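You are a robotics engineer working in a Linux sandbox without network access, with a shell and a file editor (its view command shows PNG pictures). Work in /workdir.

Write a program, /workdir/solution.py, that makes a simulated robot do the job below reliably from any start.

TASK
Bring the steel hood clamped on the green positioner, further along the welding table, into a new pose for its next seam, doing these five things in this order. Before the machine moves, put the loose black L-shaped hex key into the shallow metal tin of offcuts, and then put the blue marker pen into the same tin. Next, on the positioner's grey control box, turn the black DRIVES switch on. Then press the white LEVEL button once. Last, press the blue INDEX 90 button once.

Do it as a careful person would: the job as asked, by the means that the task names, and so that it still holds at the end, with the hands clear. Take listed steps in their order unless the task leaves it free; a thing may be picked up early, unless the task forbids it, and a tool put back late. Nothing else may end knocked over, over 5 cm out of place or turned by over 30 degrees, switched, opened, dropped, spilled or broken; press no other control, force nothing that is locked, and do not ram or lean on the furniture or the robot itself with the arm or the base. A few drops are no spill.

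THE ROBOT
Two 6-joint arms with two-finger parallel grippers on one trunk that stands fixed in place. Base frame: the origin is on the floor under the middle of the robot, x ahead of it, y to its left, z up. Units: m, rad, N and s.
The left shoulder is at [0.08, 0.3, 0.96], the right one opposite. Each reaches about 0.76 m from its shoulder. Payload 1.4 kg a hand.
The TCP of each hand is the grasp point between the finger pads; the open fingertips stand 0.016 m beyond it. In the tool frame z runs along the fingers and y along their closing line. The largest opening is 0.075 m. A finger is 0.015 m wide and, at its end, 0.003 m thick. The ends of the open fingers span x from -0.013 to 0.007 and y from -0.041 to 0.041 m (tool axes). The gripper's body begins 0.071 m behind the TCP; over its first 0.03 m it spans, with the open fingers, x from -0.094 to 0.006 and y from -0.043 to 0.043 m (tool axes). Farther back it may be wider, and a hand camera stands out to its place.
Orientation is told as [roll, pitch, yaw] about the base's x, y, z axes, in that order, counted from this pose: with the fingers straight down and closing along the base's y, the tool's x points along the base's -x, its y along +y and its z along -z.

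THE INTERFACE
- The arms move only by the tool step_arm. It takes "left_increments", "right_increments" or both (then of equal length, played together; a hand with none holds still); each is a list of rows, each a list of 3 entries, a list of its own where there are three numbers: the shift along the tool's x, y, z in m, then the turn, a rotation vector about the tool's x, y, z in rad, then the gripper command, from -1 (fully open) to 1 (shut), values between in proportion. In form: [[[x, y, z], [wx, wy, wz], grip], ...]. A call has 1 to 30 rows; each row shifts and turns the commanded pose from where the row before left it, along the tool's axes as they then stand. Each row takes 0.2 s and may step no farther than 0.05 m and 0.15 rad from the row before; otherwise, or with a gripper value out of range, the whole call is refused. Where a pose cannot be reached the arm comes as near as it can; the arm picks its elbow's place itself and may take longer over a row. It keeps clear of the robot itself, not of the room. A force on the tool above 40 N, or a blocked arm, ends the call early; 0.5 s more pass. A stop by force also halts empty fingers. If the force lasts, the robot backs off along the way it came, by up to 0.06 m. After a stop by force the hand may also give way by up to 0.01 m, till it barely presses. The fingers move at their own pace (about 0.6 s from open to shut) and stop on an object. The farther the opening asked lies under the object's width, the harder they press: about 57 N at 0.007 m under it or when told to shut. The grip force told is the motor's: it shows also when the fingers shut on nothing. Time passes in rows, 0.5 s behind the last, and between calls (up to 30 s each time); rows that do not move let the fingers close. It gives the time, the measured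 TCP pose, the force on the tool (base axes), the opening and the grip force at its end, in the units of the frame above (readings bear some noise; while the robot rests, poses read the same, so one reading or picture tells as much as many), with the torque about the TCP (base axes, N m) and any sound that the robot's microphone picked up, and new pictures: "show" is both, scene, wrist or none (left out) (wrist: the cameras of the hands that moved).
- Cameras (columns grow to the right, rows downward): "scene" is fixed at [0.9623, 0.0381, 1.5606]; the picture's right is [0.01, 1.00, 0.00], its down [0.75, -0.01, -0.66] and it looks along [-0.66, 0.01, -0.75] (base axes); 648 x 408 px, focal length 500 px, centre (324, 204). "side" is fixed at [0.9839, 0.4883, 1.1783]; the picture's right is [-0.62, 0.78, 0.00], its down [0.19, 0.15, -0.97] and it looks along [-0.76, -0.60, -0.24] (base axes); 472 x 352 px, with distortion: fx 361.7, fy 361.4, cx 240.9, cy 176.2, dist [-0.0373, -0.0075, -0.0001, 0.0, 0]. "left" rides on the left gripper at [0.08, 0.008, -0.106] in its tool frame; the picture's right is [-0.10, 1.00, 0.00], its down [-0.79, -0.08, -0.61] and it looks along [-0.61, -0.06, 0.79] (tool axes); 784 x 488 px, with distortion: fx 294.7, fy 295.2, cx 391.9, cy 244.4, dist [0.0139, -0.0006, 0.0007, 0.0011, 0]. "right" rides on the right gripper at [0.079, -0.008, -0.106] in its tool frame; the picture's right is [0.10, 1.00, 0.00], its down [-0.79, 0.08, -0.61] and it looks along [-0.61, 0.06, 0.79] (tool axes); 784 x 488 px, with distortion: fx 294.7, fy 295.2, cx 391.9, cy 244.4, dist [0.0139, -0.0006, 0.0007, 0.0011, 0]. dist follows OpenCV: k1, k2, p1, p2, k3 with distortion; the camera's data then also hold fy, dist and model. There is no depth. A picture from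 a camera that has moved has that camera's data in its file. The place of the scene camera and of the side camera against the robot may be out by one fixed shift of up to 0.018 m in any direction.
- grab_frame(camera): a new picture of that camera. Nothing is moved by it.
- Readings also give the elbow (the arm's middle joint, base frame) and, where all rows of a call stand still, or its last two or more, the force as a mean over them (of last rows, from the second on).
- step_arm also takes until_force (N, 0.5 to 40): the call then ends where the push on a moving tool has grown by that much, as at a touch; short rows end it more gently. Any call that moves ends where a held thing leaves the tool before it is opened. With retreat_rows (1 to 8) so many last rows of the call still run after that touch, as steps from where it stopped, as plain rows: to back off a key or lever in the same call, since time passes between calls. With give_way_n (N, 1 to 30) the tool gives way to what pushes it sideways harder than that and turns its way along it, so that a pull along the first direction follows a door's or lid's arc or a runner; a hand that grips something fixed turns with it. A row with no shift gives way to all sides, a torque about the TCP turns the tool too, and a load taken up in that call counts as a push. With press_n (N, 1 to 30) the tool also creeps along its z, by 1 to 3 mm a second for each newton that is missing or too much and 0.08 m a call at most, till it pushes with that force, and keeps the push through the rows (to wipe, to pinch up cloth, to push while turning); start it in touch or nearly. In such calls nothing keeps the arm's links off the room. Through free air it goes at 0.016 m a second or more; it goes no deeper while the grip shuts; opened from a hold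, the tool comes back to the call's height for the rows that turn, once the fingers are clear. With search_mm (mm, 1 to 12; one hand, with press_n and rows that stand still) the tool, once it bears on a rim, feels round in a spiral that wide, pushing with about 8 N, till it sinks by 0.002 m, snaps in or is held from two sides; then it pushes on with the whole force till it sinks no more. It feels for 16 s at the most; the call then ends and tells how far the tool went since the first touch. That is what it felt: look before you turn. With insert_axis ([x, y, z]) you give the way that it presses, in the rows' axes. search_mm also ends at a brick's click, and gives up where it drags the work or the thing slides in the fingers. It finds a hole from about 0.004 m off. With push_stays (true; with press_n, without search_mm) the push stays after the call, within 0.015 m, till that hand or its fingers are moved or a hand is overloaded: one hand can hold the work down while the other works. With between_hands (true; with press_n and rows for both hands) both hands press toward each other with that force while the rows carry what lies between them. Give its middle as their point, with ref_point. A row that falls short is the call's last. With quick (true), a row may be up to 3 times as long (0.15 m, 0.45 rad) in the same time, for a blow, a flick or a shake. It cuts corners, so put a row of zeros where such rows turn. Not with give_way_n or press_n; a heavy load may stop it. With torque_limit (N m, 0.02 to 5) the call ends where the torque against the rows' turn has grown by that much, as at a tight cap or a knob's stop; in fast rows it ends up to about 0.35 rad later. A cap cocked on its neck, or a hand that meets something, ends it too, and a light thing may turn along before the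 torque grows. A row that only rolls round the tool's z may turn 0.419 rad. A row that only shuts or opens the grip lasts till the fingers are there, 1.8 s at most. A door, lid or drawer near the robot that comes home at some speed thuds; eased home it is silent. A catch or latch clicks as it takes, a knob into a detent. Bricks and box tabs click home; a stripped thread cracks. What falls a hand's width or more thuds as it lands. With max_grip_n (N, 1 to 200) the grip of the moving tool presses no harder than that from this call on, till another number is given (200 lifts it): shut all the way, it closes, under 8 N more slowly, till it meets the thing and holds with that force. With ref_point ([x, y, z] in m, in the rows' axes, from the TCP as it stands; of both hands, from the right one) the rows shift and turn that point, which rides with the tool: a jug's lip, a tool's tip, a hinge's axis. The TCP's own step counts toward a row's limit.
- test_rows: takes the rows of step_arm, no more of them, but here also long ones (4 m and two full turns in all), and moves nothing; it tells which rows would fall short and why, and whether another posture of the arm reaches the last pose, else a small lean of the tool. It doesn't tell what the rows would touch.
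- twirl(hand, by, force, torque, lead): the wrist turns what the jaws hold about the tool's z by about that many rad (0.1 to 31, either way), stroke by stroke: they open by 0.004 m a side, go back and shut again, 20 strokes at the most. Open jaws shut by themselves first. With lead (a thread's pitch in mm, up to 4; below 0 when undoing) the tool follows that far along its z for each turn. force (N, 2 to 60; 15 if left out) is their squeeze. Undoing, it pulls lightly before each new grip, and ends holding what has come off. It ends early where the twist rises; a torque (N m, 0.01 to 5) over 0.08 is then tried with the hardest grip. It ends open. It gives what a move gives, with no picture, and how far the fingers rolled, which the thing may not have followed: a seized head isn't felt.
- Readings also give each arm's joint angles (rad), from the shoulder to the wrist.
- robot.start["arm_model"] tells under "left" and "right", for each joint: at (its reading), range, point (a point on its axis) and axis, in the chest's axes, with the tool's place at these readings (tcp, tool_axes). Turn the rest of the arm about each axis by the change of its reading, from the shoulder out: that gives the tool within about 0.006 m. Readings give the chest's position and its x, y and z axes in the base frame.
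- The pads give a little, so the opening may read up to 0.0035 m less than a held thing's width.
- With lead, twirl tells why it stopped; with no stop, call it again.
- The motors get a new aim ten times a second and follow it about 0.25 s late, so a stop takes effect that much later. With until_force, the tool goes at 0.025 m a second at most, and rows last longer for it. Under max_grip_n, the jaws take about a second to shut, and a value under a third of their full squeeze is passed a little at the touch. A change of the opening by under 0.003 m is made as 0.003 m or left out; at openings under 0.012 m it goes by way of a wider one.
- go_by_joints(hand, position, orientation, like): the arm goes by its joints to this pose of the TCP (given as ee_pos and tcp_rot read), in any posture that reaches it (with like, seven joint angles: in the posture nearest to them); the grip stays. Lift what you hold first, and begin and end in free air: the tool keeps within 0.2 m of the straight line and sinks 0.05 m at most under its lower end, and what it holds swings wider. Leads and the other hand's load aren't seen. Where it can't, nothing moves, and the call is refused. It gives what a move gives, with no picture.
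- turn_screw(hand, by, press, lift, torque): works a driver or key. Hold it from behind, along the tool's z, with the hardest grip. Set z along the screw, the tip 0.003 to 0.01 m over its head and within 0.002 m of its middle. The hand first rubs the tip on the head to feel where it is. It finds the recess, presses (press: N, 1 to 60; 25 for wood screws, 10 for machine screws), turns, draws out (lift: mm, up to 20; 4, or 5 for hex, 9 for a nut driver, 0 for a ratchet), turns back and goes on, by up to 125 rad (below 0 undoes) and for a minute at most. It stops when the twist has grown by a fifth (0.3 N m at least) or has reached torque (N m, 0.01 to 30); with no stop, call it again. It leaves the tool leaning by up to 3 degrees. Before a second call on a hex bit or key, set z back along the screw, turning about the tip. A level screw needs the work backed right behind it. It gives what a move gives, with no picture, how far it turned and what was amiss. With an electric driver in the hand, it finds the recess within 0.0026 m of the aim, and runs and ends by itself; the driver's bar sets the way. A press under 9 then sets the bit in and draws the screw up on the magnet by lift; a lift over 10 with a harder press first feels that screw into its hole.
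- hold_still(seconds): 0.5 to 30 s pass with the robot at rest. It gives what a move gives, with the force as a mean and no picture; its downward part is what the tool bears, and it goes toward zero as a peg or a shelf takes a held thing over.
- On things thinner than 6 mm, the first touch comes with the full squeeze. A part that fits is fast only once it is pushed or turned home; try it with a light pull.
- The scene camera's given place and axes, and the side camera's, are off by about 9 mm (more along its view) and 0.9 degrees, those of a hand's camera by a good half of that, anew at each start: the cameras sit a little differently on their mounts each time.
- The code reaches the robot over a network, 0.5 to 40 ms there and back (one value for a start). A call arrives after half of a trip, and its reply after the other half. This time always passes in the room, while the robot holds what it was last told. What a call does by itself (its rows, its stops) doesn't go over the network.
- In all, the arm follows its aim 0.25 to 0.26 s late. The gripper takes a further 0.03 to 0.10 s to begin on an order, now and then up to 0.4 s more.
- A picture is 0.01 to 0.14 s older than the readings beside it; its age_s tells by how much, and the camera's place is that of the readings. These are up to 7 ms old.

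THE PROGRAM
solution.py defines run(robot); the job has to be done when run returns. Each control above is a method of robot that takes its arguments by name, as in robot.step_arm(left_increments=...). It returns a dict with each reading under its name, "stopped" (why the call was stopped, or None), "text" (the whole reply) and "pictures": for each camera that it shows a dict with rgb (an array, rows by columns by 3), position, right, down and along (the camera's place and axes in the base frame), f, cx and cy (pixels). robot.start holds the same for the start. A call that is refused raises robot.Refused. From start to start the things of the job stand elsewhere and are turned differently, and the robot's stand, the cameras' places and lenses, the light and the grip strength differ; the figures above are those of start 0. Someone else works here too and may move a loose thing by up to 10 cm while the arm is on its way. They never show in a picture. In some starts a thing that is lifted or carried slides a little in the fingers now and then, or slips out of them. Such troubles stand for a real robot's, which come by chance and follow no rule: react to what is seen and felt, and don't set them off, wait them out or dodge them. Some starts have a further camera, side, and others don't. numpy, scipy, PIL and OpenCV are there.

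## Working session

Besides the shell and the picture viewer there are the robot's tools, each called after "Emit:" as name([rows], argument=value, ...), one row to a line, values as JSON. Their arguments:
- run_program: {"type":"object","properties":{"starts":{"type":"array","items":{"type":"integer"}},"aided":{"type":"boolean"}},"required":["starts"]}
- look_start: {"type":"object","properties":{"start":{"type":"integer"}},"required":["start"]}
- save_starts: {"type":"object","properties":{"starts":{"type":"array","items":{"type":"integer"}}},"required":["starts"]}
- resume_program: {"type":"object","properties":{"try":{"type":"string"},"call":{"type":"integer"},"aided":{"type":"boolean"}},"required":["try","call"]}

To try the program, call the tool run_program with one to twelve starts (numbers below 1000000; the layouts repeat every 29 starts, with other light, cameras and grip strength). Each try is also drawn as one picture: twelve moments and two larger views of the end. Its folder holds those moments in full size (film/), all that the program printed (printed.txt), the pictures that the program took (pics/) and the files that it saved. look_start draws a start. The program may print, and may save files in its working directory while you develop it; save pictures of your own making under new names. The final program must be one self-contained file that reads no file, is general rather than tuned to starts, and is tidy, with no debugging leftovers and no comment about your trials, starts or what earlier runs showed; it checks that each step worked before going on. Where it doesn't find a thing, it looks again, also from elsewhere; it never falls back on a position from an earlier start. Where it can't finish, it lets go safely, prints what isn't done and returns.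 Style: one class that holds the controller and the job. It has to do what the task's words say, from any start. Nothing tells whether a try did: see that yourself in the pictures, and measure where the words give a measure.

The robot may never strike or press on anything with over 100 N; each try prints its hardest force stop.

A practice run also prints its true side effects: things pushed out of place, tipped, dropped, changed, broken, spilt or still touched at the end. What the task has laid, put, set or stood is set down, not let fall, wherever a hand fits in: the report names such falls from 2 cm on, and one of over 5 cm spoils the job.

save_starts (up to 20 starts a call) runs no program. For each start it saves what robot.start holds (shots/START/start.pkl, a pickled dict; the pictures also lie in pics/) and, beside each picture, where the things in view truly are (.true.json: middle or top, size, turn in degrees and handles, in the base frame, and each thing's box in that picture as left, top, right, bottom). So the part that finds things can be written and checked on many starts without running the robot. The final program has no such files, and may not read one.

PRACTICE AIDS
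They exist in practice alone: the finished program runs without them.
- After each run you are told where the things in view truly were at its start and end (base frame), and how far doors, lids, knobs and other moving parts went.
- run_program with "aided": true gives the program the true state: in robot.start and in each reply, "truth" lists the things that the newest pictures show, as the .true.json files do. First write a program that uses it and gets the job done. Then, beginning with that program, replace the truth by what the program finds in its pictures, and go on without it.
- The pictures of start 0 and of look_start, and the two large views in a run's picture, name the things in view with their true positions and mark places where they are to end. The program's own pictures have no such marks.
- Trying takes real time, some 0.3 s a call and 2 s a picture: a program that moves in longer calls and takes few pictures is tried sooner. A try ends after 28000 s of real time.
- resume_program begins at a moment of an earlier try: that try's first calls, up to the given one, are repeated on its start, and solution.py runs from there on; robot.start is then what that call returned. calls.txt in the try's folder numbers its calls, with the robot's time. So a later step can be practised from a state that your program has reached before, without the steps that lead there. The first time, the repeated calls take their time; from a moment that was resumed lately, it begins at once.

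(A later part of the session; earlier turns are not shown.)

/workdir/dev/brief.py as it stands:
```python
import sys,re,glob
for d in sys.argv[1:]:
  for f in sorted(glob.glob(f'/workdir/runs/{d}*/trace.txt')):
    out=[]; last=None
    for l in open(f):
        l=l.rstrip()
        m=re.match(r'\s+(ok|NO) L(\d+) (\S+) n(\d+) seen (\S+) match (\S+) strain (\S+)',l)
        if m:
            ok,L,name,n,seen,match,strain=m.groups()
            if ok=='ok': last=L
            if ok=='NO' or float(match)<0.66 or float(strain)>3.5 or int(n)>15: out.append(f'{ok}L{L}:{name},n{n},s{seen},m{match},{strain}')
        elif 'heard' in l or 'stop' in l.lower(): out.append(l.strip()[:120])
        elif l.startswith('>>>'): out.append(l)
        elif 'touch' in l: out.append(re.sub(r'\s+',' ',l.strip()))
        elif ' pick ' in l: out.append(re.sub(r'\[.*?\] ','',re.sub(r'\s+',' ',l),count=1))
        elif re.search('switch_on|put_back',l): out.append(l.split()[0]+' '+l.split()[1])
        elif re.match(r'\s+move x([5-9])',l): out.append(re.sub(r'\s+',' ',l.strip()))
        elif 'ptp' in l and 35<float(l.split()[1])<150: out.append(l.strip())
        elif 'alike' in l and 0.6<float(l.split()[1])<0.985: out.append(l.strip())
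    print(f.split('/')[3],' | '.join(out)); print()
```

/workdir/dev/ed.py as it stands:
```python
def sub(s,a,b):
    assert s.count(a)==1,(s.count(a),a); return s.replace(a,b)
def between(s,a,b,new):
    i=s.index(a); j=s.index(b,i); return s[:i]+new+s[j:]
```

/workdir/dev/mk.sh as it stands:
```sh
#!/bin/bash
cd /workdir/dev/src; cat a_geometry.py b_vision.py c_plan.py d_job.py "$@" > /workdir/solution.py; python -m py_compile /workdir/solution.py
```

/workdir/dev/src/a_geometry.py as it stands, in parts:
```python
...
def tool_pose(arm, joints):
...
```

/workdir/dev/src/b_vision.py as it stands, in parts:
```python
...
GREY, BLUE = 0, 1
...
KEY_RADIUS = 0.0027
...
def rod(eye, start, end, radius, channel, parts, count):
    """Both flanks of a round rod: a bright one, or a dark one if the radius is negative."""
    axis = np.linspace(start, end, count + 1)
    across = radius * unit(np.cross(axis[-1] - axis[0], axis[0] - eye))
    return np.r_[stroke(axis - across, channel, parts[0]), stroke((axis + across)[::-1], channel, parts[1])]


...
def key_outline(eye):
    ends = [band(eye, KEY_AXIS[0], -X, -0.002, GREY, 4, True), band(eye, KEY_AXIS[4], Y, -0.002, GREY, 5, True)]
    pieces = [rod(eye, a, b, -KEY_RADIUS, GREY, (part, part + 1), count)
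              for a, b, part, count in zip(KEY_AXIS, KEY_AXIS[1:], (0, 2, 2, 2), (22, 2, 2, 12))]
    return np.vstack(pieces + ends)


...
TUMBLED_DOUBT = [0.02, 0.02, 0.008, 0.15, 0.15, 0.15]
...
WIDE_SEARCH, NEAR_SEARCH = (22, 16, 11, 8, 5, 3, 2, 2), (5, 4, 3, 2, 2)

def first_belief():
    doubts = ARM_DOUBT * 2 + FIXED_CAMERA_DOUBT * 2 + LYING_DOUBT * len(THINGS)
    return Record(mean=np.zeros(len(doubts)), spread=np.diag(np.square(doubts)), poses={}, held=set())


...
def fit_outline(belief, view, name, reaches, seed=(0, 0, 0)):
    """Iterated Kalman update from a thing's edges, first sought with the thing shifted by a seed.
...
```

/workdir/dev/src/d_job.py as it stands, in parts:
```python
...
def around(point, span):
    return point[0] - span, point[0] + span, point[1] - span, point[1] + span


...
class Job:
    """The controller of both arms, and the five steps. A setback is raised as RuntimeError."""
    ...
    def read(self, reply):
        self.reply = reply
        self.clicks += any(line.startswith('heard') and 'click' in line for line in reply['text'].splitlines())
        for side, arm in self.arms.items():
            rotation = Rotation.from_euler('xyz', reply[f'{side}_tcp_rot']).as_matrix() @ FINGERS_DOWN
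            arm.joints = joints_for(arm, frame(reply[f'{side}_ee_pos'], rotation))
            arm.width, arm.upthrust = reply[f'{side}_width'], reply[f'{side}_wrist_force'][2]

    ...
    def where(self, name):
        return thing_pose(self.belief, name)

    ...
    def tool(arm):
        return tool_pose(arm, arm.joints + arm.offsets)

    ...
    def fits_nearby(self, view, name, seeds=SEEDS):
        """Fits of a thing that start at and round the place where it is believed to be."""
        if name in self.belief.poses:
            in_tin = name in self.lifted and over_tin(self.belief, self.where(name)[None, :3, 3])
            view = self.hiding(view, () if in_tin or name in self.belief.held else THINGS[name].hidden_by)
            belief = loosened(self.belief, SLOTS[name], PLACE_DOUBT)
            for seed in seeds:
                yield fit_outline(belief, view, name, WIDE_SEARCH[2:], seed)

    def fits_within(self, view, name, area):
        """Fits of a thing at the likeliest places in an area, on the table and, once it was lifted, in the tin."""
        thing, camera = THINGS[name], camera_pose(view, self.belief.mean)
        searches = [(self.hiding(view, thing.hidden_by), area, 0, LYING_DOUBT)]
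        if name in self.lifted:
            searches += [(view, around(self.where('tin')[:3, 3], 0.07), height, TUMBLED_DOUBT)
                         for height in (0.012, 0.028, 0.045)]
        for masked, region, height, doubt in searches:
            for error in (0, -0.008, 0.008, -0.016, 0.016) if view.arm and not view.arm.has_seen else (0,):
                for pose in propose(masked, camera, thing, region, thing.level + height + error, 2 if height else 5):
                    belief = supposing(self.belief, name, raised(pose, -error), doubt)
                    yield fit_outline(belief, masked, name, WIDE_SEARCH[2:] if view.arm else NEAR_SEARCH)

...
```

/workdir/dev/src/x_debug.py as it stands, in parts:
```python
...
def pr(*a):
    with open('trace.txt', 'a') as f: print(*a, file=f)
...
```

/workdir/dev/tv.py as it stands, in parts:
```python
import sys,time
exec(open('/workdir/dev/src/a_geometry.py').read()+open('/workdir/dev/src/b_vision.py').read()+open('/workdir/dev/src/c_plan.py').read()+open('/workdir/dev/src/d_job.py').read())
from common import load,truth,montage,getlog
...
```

```bash
cd /workdir/dev; python - <<'E'
from ed import *
p='src/b_vision.py'; s=open(p).read()
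s=sub(s,"rod(eye, a, b, -KEY_RADIUS, GREY, (part, part + 1), count)","rod(eye, a, b, -0.0029, GREY, (part, part + 1), count)")
s=sub(s,"""def first_belief():""","""def searches(view):
    \"\"\"How far to seek edges, pass by pass: farthest for an arm whose errors are still unknown.\"\"\"
    if view.arm is None:
        return [NEAR_SEARCH]
    return [WIDE_SEARCH[2:]] if view.arm.has_seen else [WIDE_SEARCH, WIDE_SEARCH[2:]]


def first_belief():""")
open(p,'w').write(s)
p='src/d_job.py'; s=open(p).read()
s=sub(s,"""            for seed in seeds:
                yield fit_outline(belief, view, name, WIDE_SEARCH[2:], seed)""","""            for seed, reaches in product(seeds, searches(view)):
                yield fit_outline(belief, view, name, reaches, seed)""")
s=sub(s,"""        searches = [(self.hiding""","""        layers = [(self.hiding""")
s=sub(s,"""            searches += [(view, around(self.where('tin')[:3, 3], 0.07), height, TUMBLED_DOUBT)
                         for height in (0.012, 0.028, 0.045)]
        for masked, region, height, doubt in searches:""","""            layers += [(view, around(self.where('tin')[:3, 3], 0.07), height, TUMBLED_DOUBT)
                       for height in (0.012, 0.028, 0.045)]
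        for masked, region, height, doubt in layers:""")
s=sub(s,"""                    yield fit_outline(belief, masked, name, WIDE_SEARCH[2:] if view.arm else NEAR_SEARCH)""","""                    for reaches in searches(view):
                        yield fit_outline(belief, masked, name, reaches)""")
open(p,'w').write(s)
E
./mk.sh x_debug.py
```

```text
(no output)
```

Emit:
run_program(starts=[23,24,25,26,27,28], aided=true)

```text
start 23: the program ran to its end; ended at 235 s after 151 calls; force stops 0; side effects: none; picture: runs/021_start23/film.png
truly, at the start (base frame, m): hex key middle [0.315, -0.19, 0.802], turned 14.0 degrees; offcut tin middle [0.491, 0.017, 0.824], turned -179.0 degrees; marker pen middle [0.467, 0.139, 0.809], turned 146.0 degrees; drives switch middle [0.626, -0.086, 0.875], turned to 0.0 degrees (shut 0.0, open 90.0); LEVEL button middle [0.546, -0.077, 0.871], slid to -0.0 (shut 0.0, open 0.004); INDEX 90 button middle [0.546, -0.17, 0.871], slid to -0.0 (shut 0.0, open 0.004); TURN button middle [0.546, -0.307, 0.871], slid to -0.0 (shut 0.0, open 0.004); TILT - button middle [0.546, -0.262, 0.871], slid to -0.0 (shut 0.0, open 0.004); pliers middle [0.552, 0.283, 0.808], turned 12.0 degrees; TILT + button middle [0.546, -0.216, 0.871], slid to -0.0 (shut 0.0, open 0.004); WELD POS button middle [0.546, -0.123, 0.871], slid to -0.0 (shut 0.0, open 0.004); red emergency stop button middle [0.637, -0.292, 0.893], slid to 0.0 (shut 0.0, open 0.008); steel offcut middle [0.461, 0.034, 0.808], turned 162.0 degrees; steel offcut middle [0.516, 0.04, 0.808], turned 174.0 degrees; wire brush middle [0.65, 0.4, 0.82], turned 3.0 degrees; steel offcut middle [0.466, -0.008, 0.809], turned -155.0 degrees
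truly, at the end (base frame, m): hex key middle [0.488, 0.018, 0.814], turned -13.0 degrees; offcut tin middle [0.491, 0.016, 0.824], turned -179.0 degrees; marker pen middle [0.491, 0.019, 0.823], turned 150.0 degrees; drives switch middle [0.626, -0.086, 0.875], turned to 90.0 degrees (shut 0.0, open 90.0); LEVEL button middle [0.546, -0.077, 0.871], slid to -0.0 (shut 0.0, open 0.004); INDEX 90 button middle [0.546, -0.17, 0.871], slid to -0.0 (shut 0.0, open 0.004); TURN button middle [0.546, -0.307, 0.871], slid to -0.0 (shut 0.0, open 0.004); TILT - button middle [0.546, -0.262, 0.871], slid to -0.0 (shut 0.0, open 0.004); pliers middle [0.552, 0.283, 0.808], turned 12.0 degrees; TILT + button middle [0.546, -0.216, 0.871], slid to -0.0 (shut 0.0, open 0.004); red emergency stop button middle [0.637, -0.292, 0.893], slid to 0.0 (shut 0.0, open 0.008); WELD POS button middle [0.546, -0.123, 0.871], slid to -0.0 (shut 0.0, open 0.004); wire brush middle [0.65, 0.4, 0.82], turned 3.0 degrees
truly, parts that move: drives switch turns from 0 (shut) to 90 (open) degrees: 0 at the start, 0 to 90 on the way, 90 at the end; LEVEL button slides from 0 (shut) to 4 (open) mm: -0 at the start, -0 to 4 on the way, -0 at the end; INDEX 90 button slides from 0 (shut) to 4 (open) mm: -0 at the start, -0 to 4 on the way, -0 at the end; TURN button slides from 0 (shut) to 4 (open) mm: -0 at the start, -0 to -0 on the way, -0 at the end; TILT - button slides from 0 (shut) to 4 (open) mm: -0 at the start, -0 to -0 on the way, -0 at the end; TILT + button slides from 0 (shut) to 4 (open) mm: -0 at the start, -0 to -0 on the way, -0 at the end; WELD POS button slides from 0 (shut) to 4 (open) mm: -0 at the start, -0 to -0 on the way, -0 at the end; red emergency stop button slides from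 0 (shut) to 8 (open) mm: 0 at the start, 0 to 0 on the way, 0 at the end
Setback: the marker lies otherwise than planned for.
All five steps are done.

start 24: the program ran to its end; ended at 223 s after 143 calls; force stops 0; side effects: none; picture: runs/021_start24/film.png
truly, at the start (base frame, m): hex key middle [0.309, -0.275, 0.802], turned 49.0 degrees; offcut tin middle [0.444, -0.046, 0.822], turned 78.0 degrees; marker pen middle [0.372, 0.219, 0.809], turned -118.0 degrees; drives switch middle [0.676, -0.086, 0.875], turned to 0.0 degrees (shut 0.0, open 90.0); LEVEL button middle [0.596, -0.077, 0.871], slid to -0.0 (shut 0.0, open 0.004); INDEX 90 button middle [0.596, -0.17, 0.871], slid to -0.0 (shut 0.0, open 0.004); TURN button middle [0.596, -0.307, 0.871], slid to -0.0 (shut 0.0, open 0.004); TILT - button middle [0.596, -0.262, 0.871], slid to -0.0 (shut 0.0, open 0.004); pliers middle [0.602, 0.283, 0.808], turned 12.0 degrees; TILT + button middle [0.596, -0.216, 0.871], slid to -0.0 (shut 0.0, open 0.004); steel offcut middle [0.42, -0.071, 0.807], turned 68.0 degrees; steel offcut middle [0.461, -0.076, 0.807], turned 71.0 degrees; WELD POS button middle [0.596, -0.123, 0.871], slid to -0.0 (shut 0.0, open 0.004); red emergency stop button middle [0.687, -0.292, 0.893], slid to 0.0 (shut 0.0, open 0.008); steel offcut middle [0.427, -0.016, 0.807], turned 102.0 degrees; steel offcut middle [0.468, -0.021, 0.807], turned 58.0 degrees
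truly, at the end (base frame, m): hex key middle [0.441, -0.049, 0.809], turned 52.0 degrees; offcut tin middle [0.444, -0.046, 0.822], turned 78.0 degrees; marker pen middle [0.438, -0.042, 0.821], turned -133.0 degrees; drives switch middle [0.676, -0.086, 0.875], turned to 90.0 degrees (shut 0.0, open 90.0); LEVEL button middle [0.596, -0.077, 0.871], slid to -0.0 (shut 0.0, open 0.004); INDEX 90 button middle [0.596, -0.17, 0.871], slid to -0.0 (shut 0.0, open 0.004); TURN button middle [0.596, -0.307, 0.871], slid to -0.0 (shut 0.0, open 0.004); TILT - button middle [0.596, -0.262, 0.871], slid to -0.0 (shut 0.0, open 0.004); pliers middle [0.602, 0.283, 0.808], turned 12.0 degrees; TILT + button middle [0.596, -0.216, 0.871], slid to -0.0 (shut 0.0, open 0.004); steel offcut middle [0.42, -0.07, 0.807], turned 68.0 degrees
truly, parts that move: drives switch turns from 0 (shut) to 90 (open) degrees: 0 at the start, 0 to 90 on the way, 90 at the end; LEVEL button slides from 0 (shut) to 4 (open) mm: -0 at the start, -0 to 4 on the way, -0 at the end; INDEX 90 button slides from 0 (shut) to 4 (open) mm: -0 at the start, -0 to 4 on the way, -0 at the end; TURN button slides from 0 (shut) to 4 (open) mm: -0 at the start, -0 to -0 on the way, -0 at the end; TILT - button slides from 0 (shut) to 4 (open) mm: -0 at the start, -0 to -0 on the way, -0 at the end; TILT + button slides from 0 (shut) to 4 (open) mm: -0 at the start, -0 to -0 on the way, -0 at the end; WELD POS button slides from 0 (shut) to 4 (open) mm: -0 at the start, -0 to -0 on the way, -0 at the end; red emergency stop button slides from 0 (shut) to 8 (open) mm: 0 at the start, 0 to 0 on the way, 0 at the end
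All five steps are done.

start 25: the program ran to its end; ended at 271 s after 161 calls; force stops 0; side effects: none; picture: runs/021_start25/film.png
truly, at the start (base frame, m): hex key middle [0.365, -0.136, 0.802], turned -40.0 degrees; offcut tin middle [0.425, 0.08, 0.822], turned -54.0 degrees; marker pen middle [0.586, 0.18, 0.809], turned -72.0 degrees; drives switch middle [0.726, 0.014, 0.875], turned to 0.0 degrees (shut 0.0, open 90.0); LEVEL button middle [0.646, 0.023, 0.871], slid to -0.0 (shut 0.0, open 0.004); INDEX 90 button middle [0.646, -0.07, 0.871], slid to -0.0 (shut 0.0, open 0.004); steel offcut middle [0.423, 0.115, 0.807], turned -63.0 degrees; steel offcut middle [0.391, 0.087, 0.807], turned -61.0 degrees; steel offcut middle [0.459, 0.073, 0.807], turned -30.0 degrees; TURN button middle [0.646, -0.207, 0.871], slid to -0.0 (shut 0.0, open 0.004); pliers middle [0.652, 0.383, 0.808], turned 12.0 degrees; steel offcut middle [0.427, 0.045, 0.807], turned -73.0 degrees; TILT - button middle [0.646, -0.163, 0.871], slid to -0.0 (shut 0.0, open 0.004); TILT + button middle [0.646, -0.116, 0.871], slid to -0.0 (shut 0.0, open 0.004); red emergency stop button middle [0.737, -0.192, 0.893], slid to 0.0 (shut 0.0, open 0.008); WELD POS button middle [0.646, -0.023, 0.871], slid to -0.0 (shut 0.0, open 0.004)
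truly, at the end (base frame, m): hex key middle [0.425, 0.082, 0.81], turned -68.0 degrees; offcut tin middle [0.425, 0.08, 0.822], turned -54.0 degrees; marker pen middle [0.426, 0.076, 0.823], turned -85.0 degrees; drives switch middle [0.726, 0.014, 0.875], turned to 89.9 degrees (shut 0.0, open 90.0); LEVEL button middle [0.646, 0.023, 0.871], slid to -0.0 (shut 0.0, open 0.004); INDEX 90 button middle [0.646, -0.07, 0.871], slid to -0.0 (shut 0.0, open 0.004); steel offcut middle [0.423, 0.115, 0.807], turned -63.0 degrees; steel offcut middle [0.391, 0.087, 0.807], turned -61.0 degrees; pliers middle [0.652, 0.383, 0.808], turned 12.0 degrees; steel offcut middle [0.459, 0.073, 0.807], turned -30.0 degrees
truly, parts that move: drives switch turns from 0 (shut) to 90 (open) degrees: 0 at the start, 0 to 89.9 on the way, 89.9 at the end; LEVEL button slides from 0 (shut) to 4 (open) mm: -0 at the start, -0 to 4 on the way, -0 at the end; INDEX 90 button slides from 0 (shut) to 4 (open) mm: -0 at the start, -0 to 4 on the way, -0 at the end; TURN button slides from 0 (shut) to 4 (open) mm: -0 at the start, -0 to -0 on the way, -0 at the end; TILT - button slides from 0 (shut) to 4 (open) mm: -0 at the start, -0 to -0 on the way, -0 at the end; TILT + button slides from 0 (shut) to 4 (open) mm: -0 at the start, -0 to -0 on the way, -0 at the end; red emergency stop button slides from 0 (shut) to 8 (open) mm: 0 at the start, 0 to 0 on the way, 0 at the end; WELD POS button slides from 0 (shut) to 4 (open) mm: -0 at the start, -0 to -0 on the way, -0 at the end
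All five steps are done.

start 26: the program ran to its end; ended at 297 s after 168 calls; force stops 0; side effects: none; picture: runs/021_start26/film.png
truly, at the start (base frame, m): hex key middle [0.386, -0.189, 0.802], turned -99.0 degrees; offcut tin middle [0.391, 0.047, 0.822], turned -43.0 degrees; marker pen middle [0.361, 0.218, 0.809], turned 80.0 degrees; drives switch middle [0.676, 0.014, 0.875], turned to 0.0 degrees (shut 0.0, open 90.0); LEVEL button middle [0.596, 0.023, 0.871], slid to -0.0 (shut 0.0, open 0.004); INDEX 90 button middle [0.596, -0.07, 0.871], slid to -0.0 (shut 0.0, open 0.004); TURN button middle [0.596, -0.207, 0.871], slid to -0.0 (shut 0.0, open 0.004); pliers middle [0.602, 0.383, 0.808], turned 12.0 degrees; steel offcut middle [0.382, 0.08, 0.807], turned -52.0 degrees; TILT - button middle [0.596, -0.163, 0.871], slid to -0.0 (shut 0.0, open 0.004); steel offcut middle [0.426, 0.047, 0.807], turned -19.0 degrees; steel offcut middle [0.356, 0.047, 0.807], turned -50.0 degrees; TILT + button middle [0.596, -0.116, 0.871], slid to -0.0 (shut 0.0, open 0.004); steel offcut middle [0.4, 0.014, 0.807], turned -62.0 degrees; red emergency stop button middle [0.687, -0.192, 0.893], slid to 0.0 (shut 0.0, open 0.008); WELD POS button middle [0.596, -0.023, 0.871], slid to -0.0 (shut 0.0, open 0.004)
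truly, at the end (base frame, m): hex key middle [0.391, 0.048, 0.808], turned -57.0 degrees; offcut tin middle [0.391, 0.047, 0.822], turned -43.0 degrees; marker pen middle [0.396, 0.051, 0.821], turned -13.0 degrees; drives switch middle [0.676, 0.014, 0.875], turned to 90.0 degrees (shut 0.0, open 90.0); LEVEL button middle [0.596, 0.023, 0.871], slid to -0.0 (shut 0.0, open 0.004); INDEX 90 button middle [0.596, -0.07, 0.871], slid to -0.0 (shut 0.0, open 0.004); pliers middle [0.602, 0.383, 0.808], turned 12.0 degrees; steel offcut middle [0.382, 0.08, 0.807], turned -52.0 degrees; TURN button middle [0.596, -0.207, 0.871], slid to -0.0 (shut 0.0, open 0.004); steel offcut middle [0.356, 0.047, 0.807], turned -50.0 degrees; TILT - button middle [0.596, -0.163, 0.871], slid to -0.0 (shut 0.0, open 0.004)
truly, parts that move: drives switch turns from 0 (shut) to 90 (open) degrees: 0 at the start, 0 to 90 on the way, 90 at the end; LEVEL button slides from 0 (shut) to 4 (open) mm: -0 at the start, -0 to 4 on the way, -0 at the end; INDEX 90 button slides from 0 (shut) to 4 (open) mm: -0 at the start, -0 to 4 on the way, -0 at the end; TURN button slides from 0 (shut) to 4 (open) mm: -0 at the start, -0 to -0 on the way, -0 at the end; TILT - button slides from 0 (shut) to 4 (open) mm: -0 at the start, -0 to -0 on the way, -0 at the end; TILT + button slides from 0 (shut) to 4 (open) mm: -0 at the start, -0 to -0 on the way, -0 at the end; red emergency stop button slides from 0 (shut) to 8 (open) mm: 0 at the start, 0 to 0 on the way, 0 at the end; WELD POS button slides from 0 (shut) to 4 (open) mm: -0 at the start, -0 to -0 on the way, -0 at the end
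Setback: the key lies otherwise than planned for.
All five steps are done.

start 27: the program ran to its end; ended at 212 s after 139 calls; force stops 0; side effects: none; picture: runs/021_start27/film.png
truly, at the start (base frame, m): hex key middle [0.457, -0.292, 0.802], turned -70.0 degrees; offcut tin middle [0.425, -0.045, 0.822], turned -49.0 degrees; marker pen middle [0.488, 0.135, 0.809], turned -62.0 degrees; drives switch middle [0.676, -0.086, 0.875], turned to 0.0 degrees (shut 0.0, open 90.0); LEVEL button middle [0.596, -0.077, 0.871], slid to -0.0 (shut 0.0, open 0.004); INDEX 90 button middle [0.596, -0.17, 0.871], slid to -0.0 (shut 0.0, open 0.004); pliers middle [0.602, 0.283, 0.808], turned 12.0 degrees; steel offcut middle [0.42, -0.011, 0.807], turned -59.0 degrees; steel offcut middle [0.391, -0.041, 0.807], turned -56.0 degrees; wire brush middle [0.7, 0.4, 0.82], turned 3.0 degrees; steel offcut middle [0.459, -0.049, 0.807], turned -25.0 degrees; copper gas nozzle middle [0.618, 0.607, 0.817], turned -135.0 degrees; steel offcut middle [0.43, -0.079, 0.807], turned -69.0 degrees; steel test piece middle [0.795, 0.25, 0.822], turned -93.0 degrees; TURN button middle [0.596, -0.307, 0.871], slid to -0.0 (shut 0.0, open 0.004); TILT - button middle [0.596, -0.262, 0.871], slid to -0.0 (shut 0.0, open 0.004)
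truly, at the end (base frame, m): hex key middle [0.427, -0.044, 0.81], turned -63.0 degrees; offcut tin middle [0.425, -0.045, 0.822], turned -49.0 degrees; marker pen middle [0.427, -0.049, 0.823], turned -79.0 degrees; drives switch middle [0.676, -0.086, 0.875], turned to 89.9 degrees (shut 0.0, open 90.0); LEVEL button middle [0.596, -0.077, 0.871], slid to -0.0 (shut 0.0, open 0.004); INDEX 90 button middle [0.596, -0.17, 0.871], slid to -0.0 (shut 0.0, open 0.004); TURN button middle [0.596, -0.307, 0.871], slid to -0.0 (shut 0.0, open 0.004); pliers middle [0.602, 0.283, 0.808], turned 12.0 degrees; TILT - button middle [0.596, -0.262, 0.871], slid to -0.0 (shut 0.0, open 0.004); TILT + button middle [0.596, -0.216, 0.871], slid to -0.0 (shut 0.0, open 0.004); steel offcut middle [0.43, -0.079, 0.807], turned -69.0 degrees
truly, parts that move: drives switch turns from 0 (shut) to 90 (open) degrees: 0 at the start, 0 to 90 on the way, 89.9 at the end; LEVEL button slides from 0 (shut) to 4 (open) mm: -0 at the start, -0 to 4 on the way, -0 at the end; INDEX 90 button slides from 0 (shut) to 4 (open) mm: -0 at the start, -0 to 4 on the way, -0 at the end; TURN button slides from 0 (shut) to 4 (open) mm: -0 at the start, -0 to -0 on the way, -0 at the end; TILT - button slides from 0 (shut) to 4 (open) mm: -0 at the start, -0 to -0 on the way, -0 at the end; TILT + button slides from 0 (shut) to 4 (open) mm: -0 at the start, -0 to -0 on the way, -0 at the end; WELD POS button slides from 0 (shut) to 4 (open) mm: -0 at the start, -0 to -0 on the way, -0 at the end; red emergency stop button slides from 0 (shut) to 8 (open) mm: 0 at the start, 0 to 0 on the way, 0 at the end
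All five steps are done.

start 28: the program ran to its end; ended at 237 s after 158 calls; force stops 0; side effects: none; picture: runs/021_start28/film.png
truly, at the start (base frame, m): hex key middle [0.396, -0.283, 0.802], turned -146.0 degrees; offcut tin middle [0.486, -0.022, 0.822], turned 71.0 degrees; marker pen middle [0.39, 0.184, 0.809], turned 149.0 degrees; drives switch middle [0.726, -0.086, 0.875], turned to 0.0 degrees (shut 0.0, open 90.0); LEVEL button middle [0.646, -0.077, 0.871], slid to -0.0 (shut 0.0, open 0.004); INDEX 90 button middle [0.646, -0.17, 0.871], slid to -0.0 (shut 0.0, open 0.004); TURN button middle [0.646, -0.307, 0.871], slid to -0.0 (shut 0.0, open 0.004); TILT - button middle [0.646, -0.262, 0.871], slid to -0.0 (shut 0.0, open 0.004); pliers middle [0.652, 0.283, 0.808], turned 12.0 degrees; TILT + button middle [0.646, -0.216, 0.871], slid to -0.0 (shut 0.0, open 0.004); steel offcut middle [0.459, -0.044, 0.807], turned 62.0 degrees; steel offcut middle [0.5, -0.054, 0.807], turned 64.0 degrees; WELD POS button middle [0.646, -0.123, 0.871], slid to -0.0 (shut 0.0, open 0.004); steel offcut middle [0.472, 0.01, 0.807], turned 95.0 degrees; steel offcut middle [0.513, 0.0, 0.807], turned 52.0 degrees; red emergency stop button middle [0.737, -0.292, 0.893], slid to 0.0 (shut 0.0, open 0.008)
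truly, at the end (base frame, m): hex key middle [0.486, -0.021, 0.812], turned -94.0 degrees; offcut tin middle [0.486, -0.022, 0.822], turned 71.0 degrees; marker pen middle [0.496, -0.021, 0.818], turned 100.0 degrees; drives switch middle [0.726, -0.086, 0.875], turned to 90.0 degrees (shut 0.0, open 90.0); LEVEL button middle [0.646, -0.077, 0.871], slid to -0.0 (shut 0.0, open 0.004); INDEX 90 button middle [0.646, -0.17, 0.871], slid to -0.0 (shut 0.0, open 0.004); TURN button middle [0.646, -0.307, 0.871], slid to -0.0 (shut 0.0, open 0.004); TILT - button middle [0.646, -0.262, 0.871], slid to -0.0 (shut 0.0, open 0.004)
truly, parts that move: drives switch turns from 0 (shut) to 90 (open) degrees: 0 at the start, 0 to 90 on the way, 90 at the end; LEVEL button slides from 0 (shut) to 4 (open) mm: -0 at the start, -0 to 4 on the way, -0 at the end; INDEX 90 button slides from 0 (shut) to 4 (open) mm: -0 at the start, -0 to 4 on the way, -0 at the end; TURN button slides from 0 (shut) to 4 (open) mm: -0 at the start, -0 to -0 on the way, -0 at the end; TILT - button slides from 0 (shut) to 4 (open) mm: -0 at the start, -0 to -0 on the way, -0 at the end; TILT + button slides from 0 (shut) to 4 (open) mm: -0 at the start, -0 to -0 on the way, -0 at the end; WELD POS button slides from 0 (shut) to 4 (open) mm: -0 at the start, -0 to -0 on the way, -0 at the end; red emergency stop button slides from 0 (shut) to 8 (open) mm: 0 at the start, 0 to 0 on the way, 0 at the end
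All five steps are done.
```

```bash
cd /workdir; python dev/brief.py 021
```

```text
021_start23 okL6:panel,n2,s0.94,m0.80,3.8 | 59.5 pick right key [ 0. 25. 0.] | touch [ 0. -0.4] 13.3/1N 0.1/8N -0.1/11N | 107.7 pick left marker [180. 25. 0.] | NOL18:marker,n15,s0.83,m0.16,3.7 | NOL18:marker,n1,s0.94,m0.44,6.8 | >>> Setback: the marker lies otherwise than planned for. | NOL19:marker,n15,s1.00,m0.00,0.0 | NOL19:marker,n1,s1.00,m0.07,8.0 | 118.7 pick left marker [180. 25. 0.] | touch [0.9 0.2] 14.3/2N 12.2/1N 14.1/-1N -0.1/2N 0.2/3N -0.2/6N -0.4/6N | okL24:marker(held),n15,s0.67,m0.63,0.1 | 159.9 switch_on | t 185.5 ['heard: click'] | 187.7 switch_on | t 207.8 ['heard: click'] | t 223.8 ['heard: click'] | >>> All five steps are done.

021_start24 okL2:fingers(held),n1,s1.00,m0.93,3.6 | 60.7 pick right key [0. 5. 0.] | touch [ 0.4 -0.1] 13.0/1N 0.8/8N 0.6/9N 0.4/13N | 106.8 pick left marker [180. -5. 0.] | touch [0.8 0.6] 13.8/2N -0.6/4N | 147.1 switch_on | t 172.1 ['heard: click'] | 174.4 switch_on | t 194.7 ['heard: click'] | t 211.1 ['heard: click'] | >>> All five steps are done.

021_start25 77.1 pick left key [ 0. 20. 0.] | touch [-0.8 1.1] 14.0/3N 0.3/4N 0.1/6N -0.2/8N -0.5/7N | 122.7 pick left marker [ 0. 20. 10.] | touch [ 1.8 -0.2] 12.4/1N 12.6/-1N 13.9/-1N 1.9/2N 0.2/1N -0.2/5N -0.2/6N | 152.2 switch_on | t 184.6 ['heard: click'] | 186.9 switch_on | t 223.9 ['heard: click'] | t 258.5 ['heard: click'] | >>> All five steps are done.

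021_start26 NOL6:tin,n50,s0.50,m0.30,0.2 | 69.4 pick right key [180. 30. 0.] | NOL12:key,n15,s1.00,m0.00,0.0 | NOL12:key,n1,s1.00,m0.00,0.0 | >>> Setback: the key lies otherwise than planned for. | 102.8 pick left key [ 0. 25. 0.] | touch [ 0.4 -0.9] 15.7/2N 13.6/1N -0.1/4N -0.4/4N -0.5/5N -0.5/7N | 156.3 pick left marker [ 0. 10. 0.] | touch [ 0.4 -0.3] 14.1/1N -1.9/4N | 193.2 switch_on | t 214.9 ['heard: click'] | 217.2 switch_on | t 249.8 ['heard: click'] | t 284.2 ['heard: click'] | >>> All five steps are done.

021_start27 59.8 pick right key [ 0. -5. 0.] | touch [-0.3 0.3] 14.3/2N 3.3/4N 3.2/6N 3.1/8N 3.0/9N | 104.6 pick left marker [ 0. 20. 0.] | touch [ 0.1 -0.3] 14.1/0N -1.8/3N | 141.6 switch_on | t 159.3 ['heard: click'] | 161.6 switch_on | t 183.8 ['heard: click'] | t 200.0 ['heard: click'] | >>> All five steps are done.

021_start28 NOL9:key,n5,s1.00,m0.60,0.4 | 61.9 pick right key [180. 25. 0.] | touch [0.5 0.2] 14.9/3N 0.9/7N 0.8/9N 0.8/12N | 109.9 pick left marker [180. 30. 0.] | touch [0.8 0.9] 13.5/2N 13.0/-0N -0.4/6N -0.5/6N | okL22:marker(held),n15,s0.73,m0.63,0.2 | 157.5 switch_on | t 180.7 ['heard: click'] | 182.9 switch_on | t 206.6 ['heard: click'] | t 224.5 ['heard: click'] | >>> All five steps are done.
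```

```bash
cd /workdir/dev; cat > src/e_slip.py <<'E'

_play0 = Job.play
SL = dict(count={}, done=set(), rng=None)
def play(self, arm, commands):
    if SL['rng'] is None:
        SL['rng'] = np.random.default_rng(int(self.robot.start['pictures']['scene']['rgb'].sum()))
    name, rng = arm.load, SL['rng']
    if name and name not in SL['done'] and arm.opening == 0 and len(commands) > 2:
        SL['count'].setdefault(name, rng.choice([1, 2, 2, 2, 3]))
        SL['count'][name] -= 1
        if SL['count'][name] <= 0:
            SL['done'].add(name)
            k = max(1, int(len(commands) * rng.uniform(0.5, 1)))
            _play0(self, arm, commands[:k])
            pr('>>> drop at', self.tool(arm)[:3, 3].round(3))
            arm.opening = 0.03; _play0(self, arm, [arm.command] * 2)
            arm.opening = 0; _play0(self, arm, [arm.command] * 2)
            arm.command = tool_pose(arm, arm.joints)
            raise RuntimeError('test drop')
    return _play0(self, arm, commands)
Job.play = play
Job.switch_on = Job.press = lambda *a: True
E
./mk.sh x_debug.py e_slip.py
```

```text
(no output)
```

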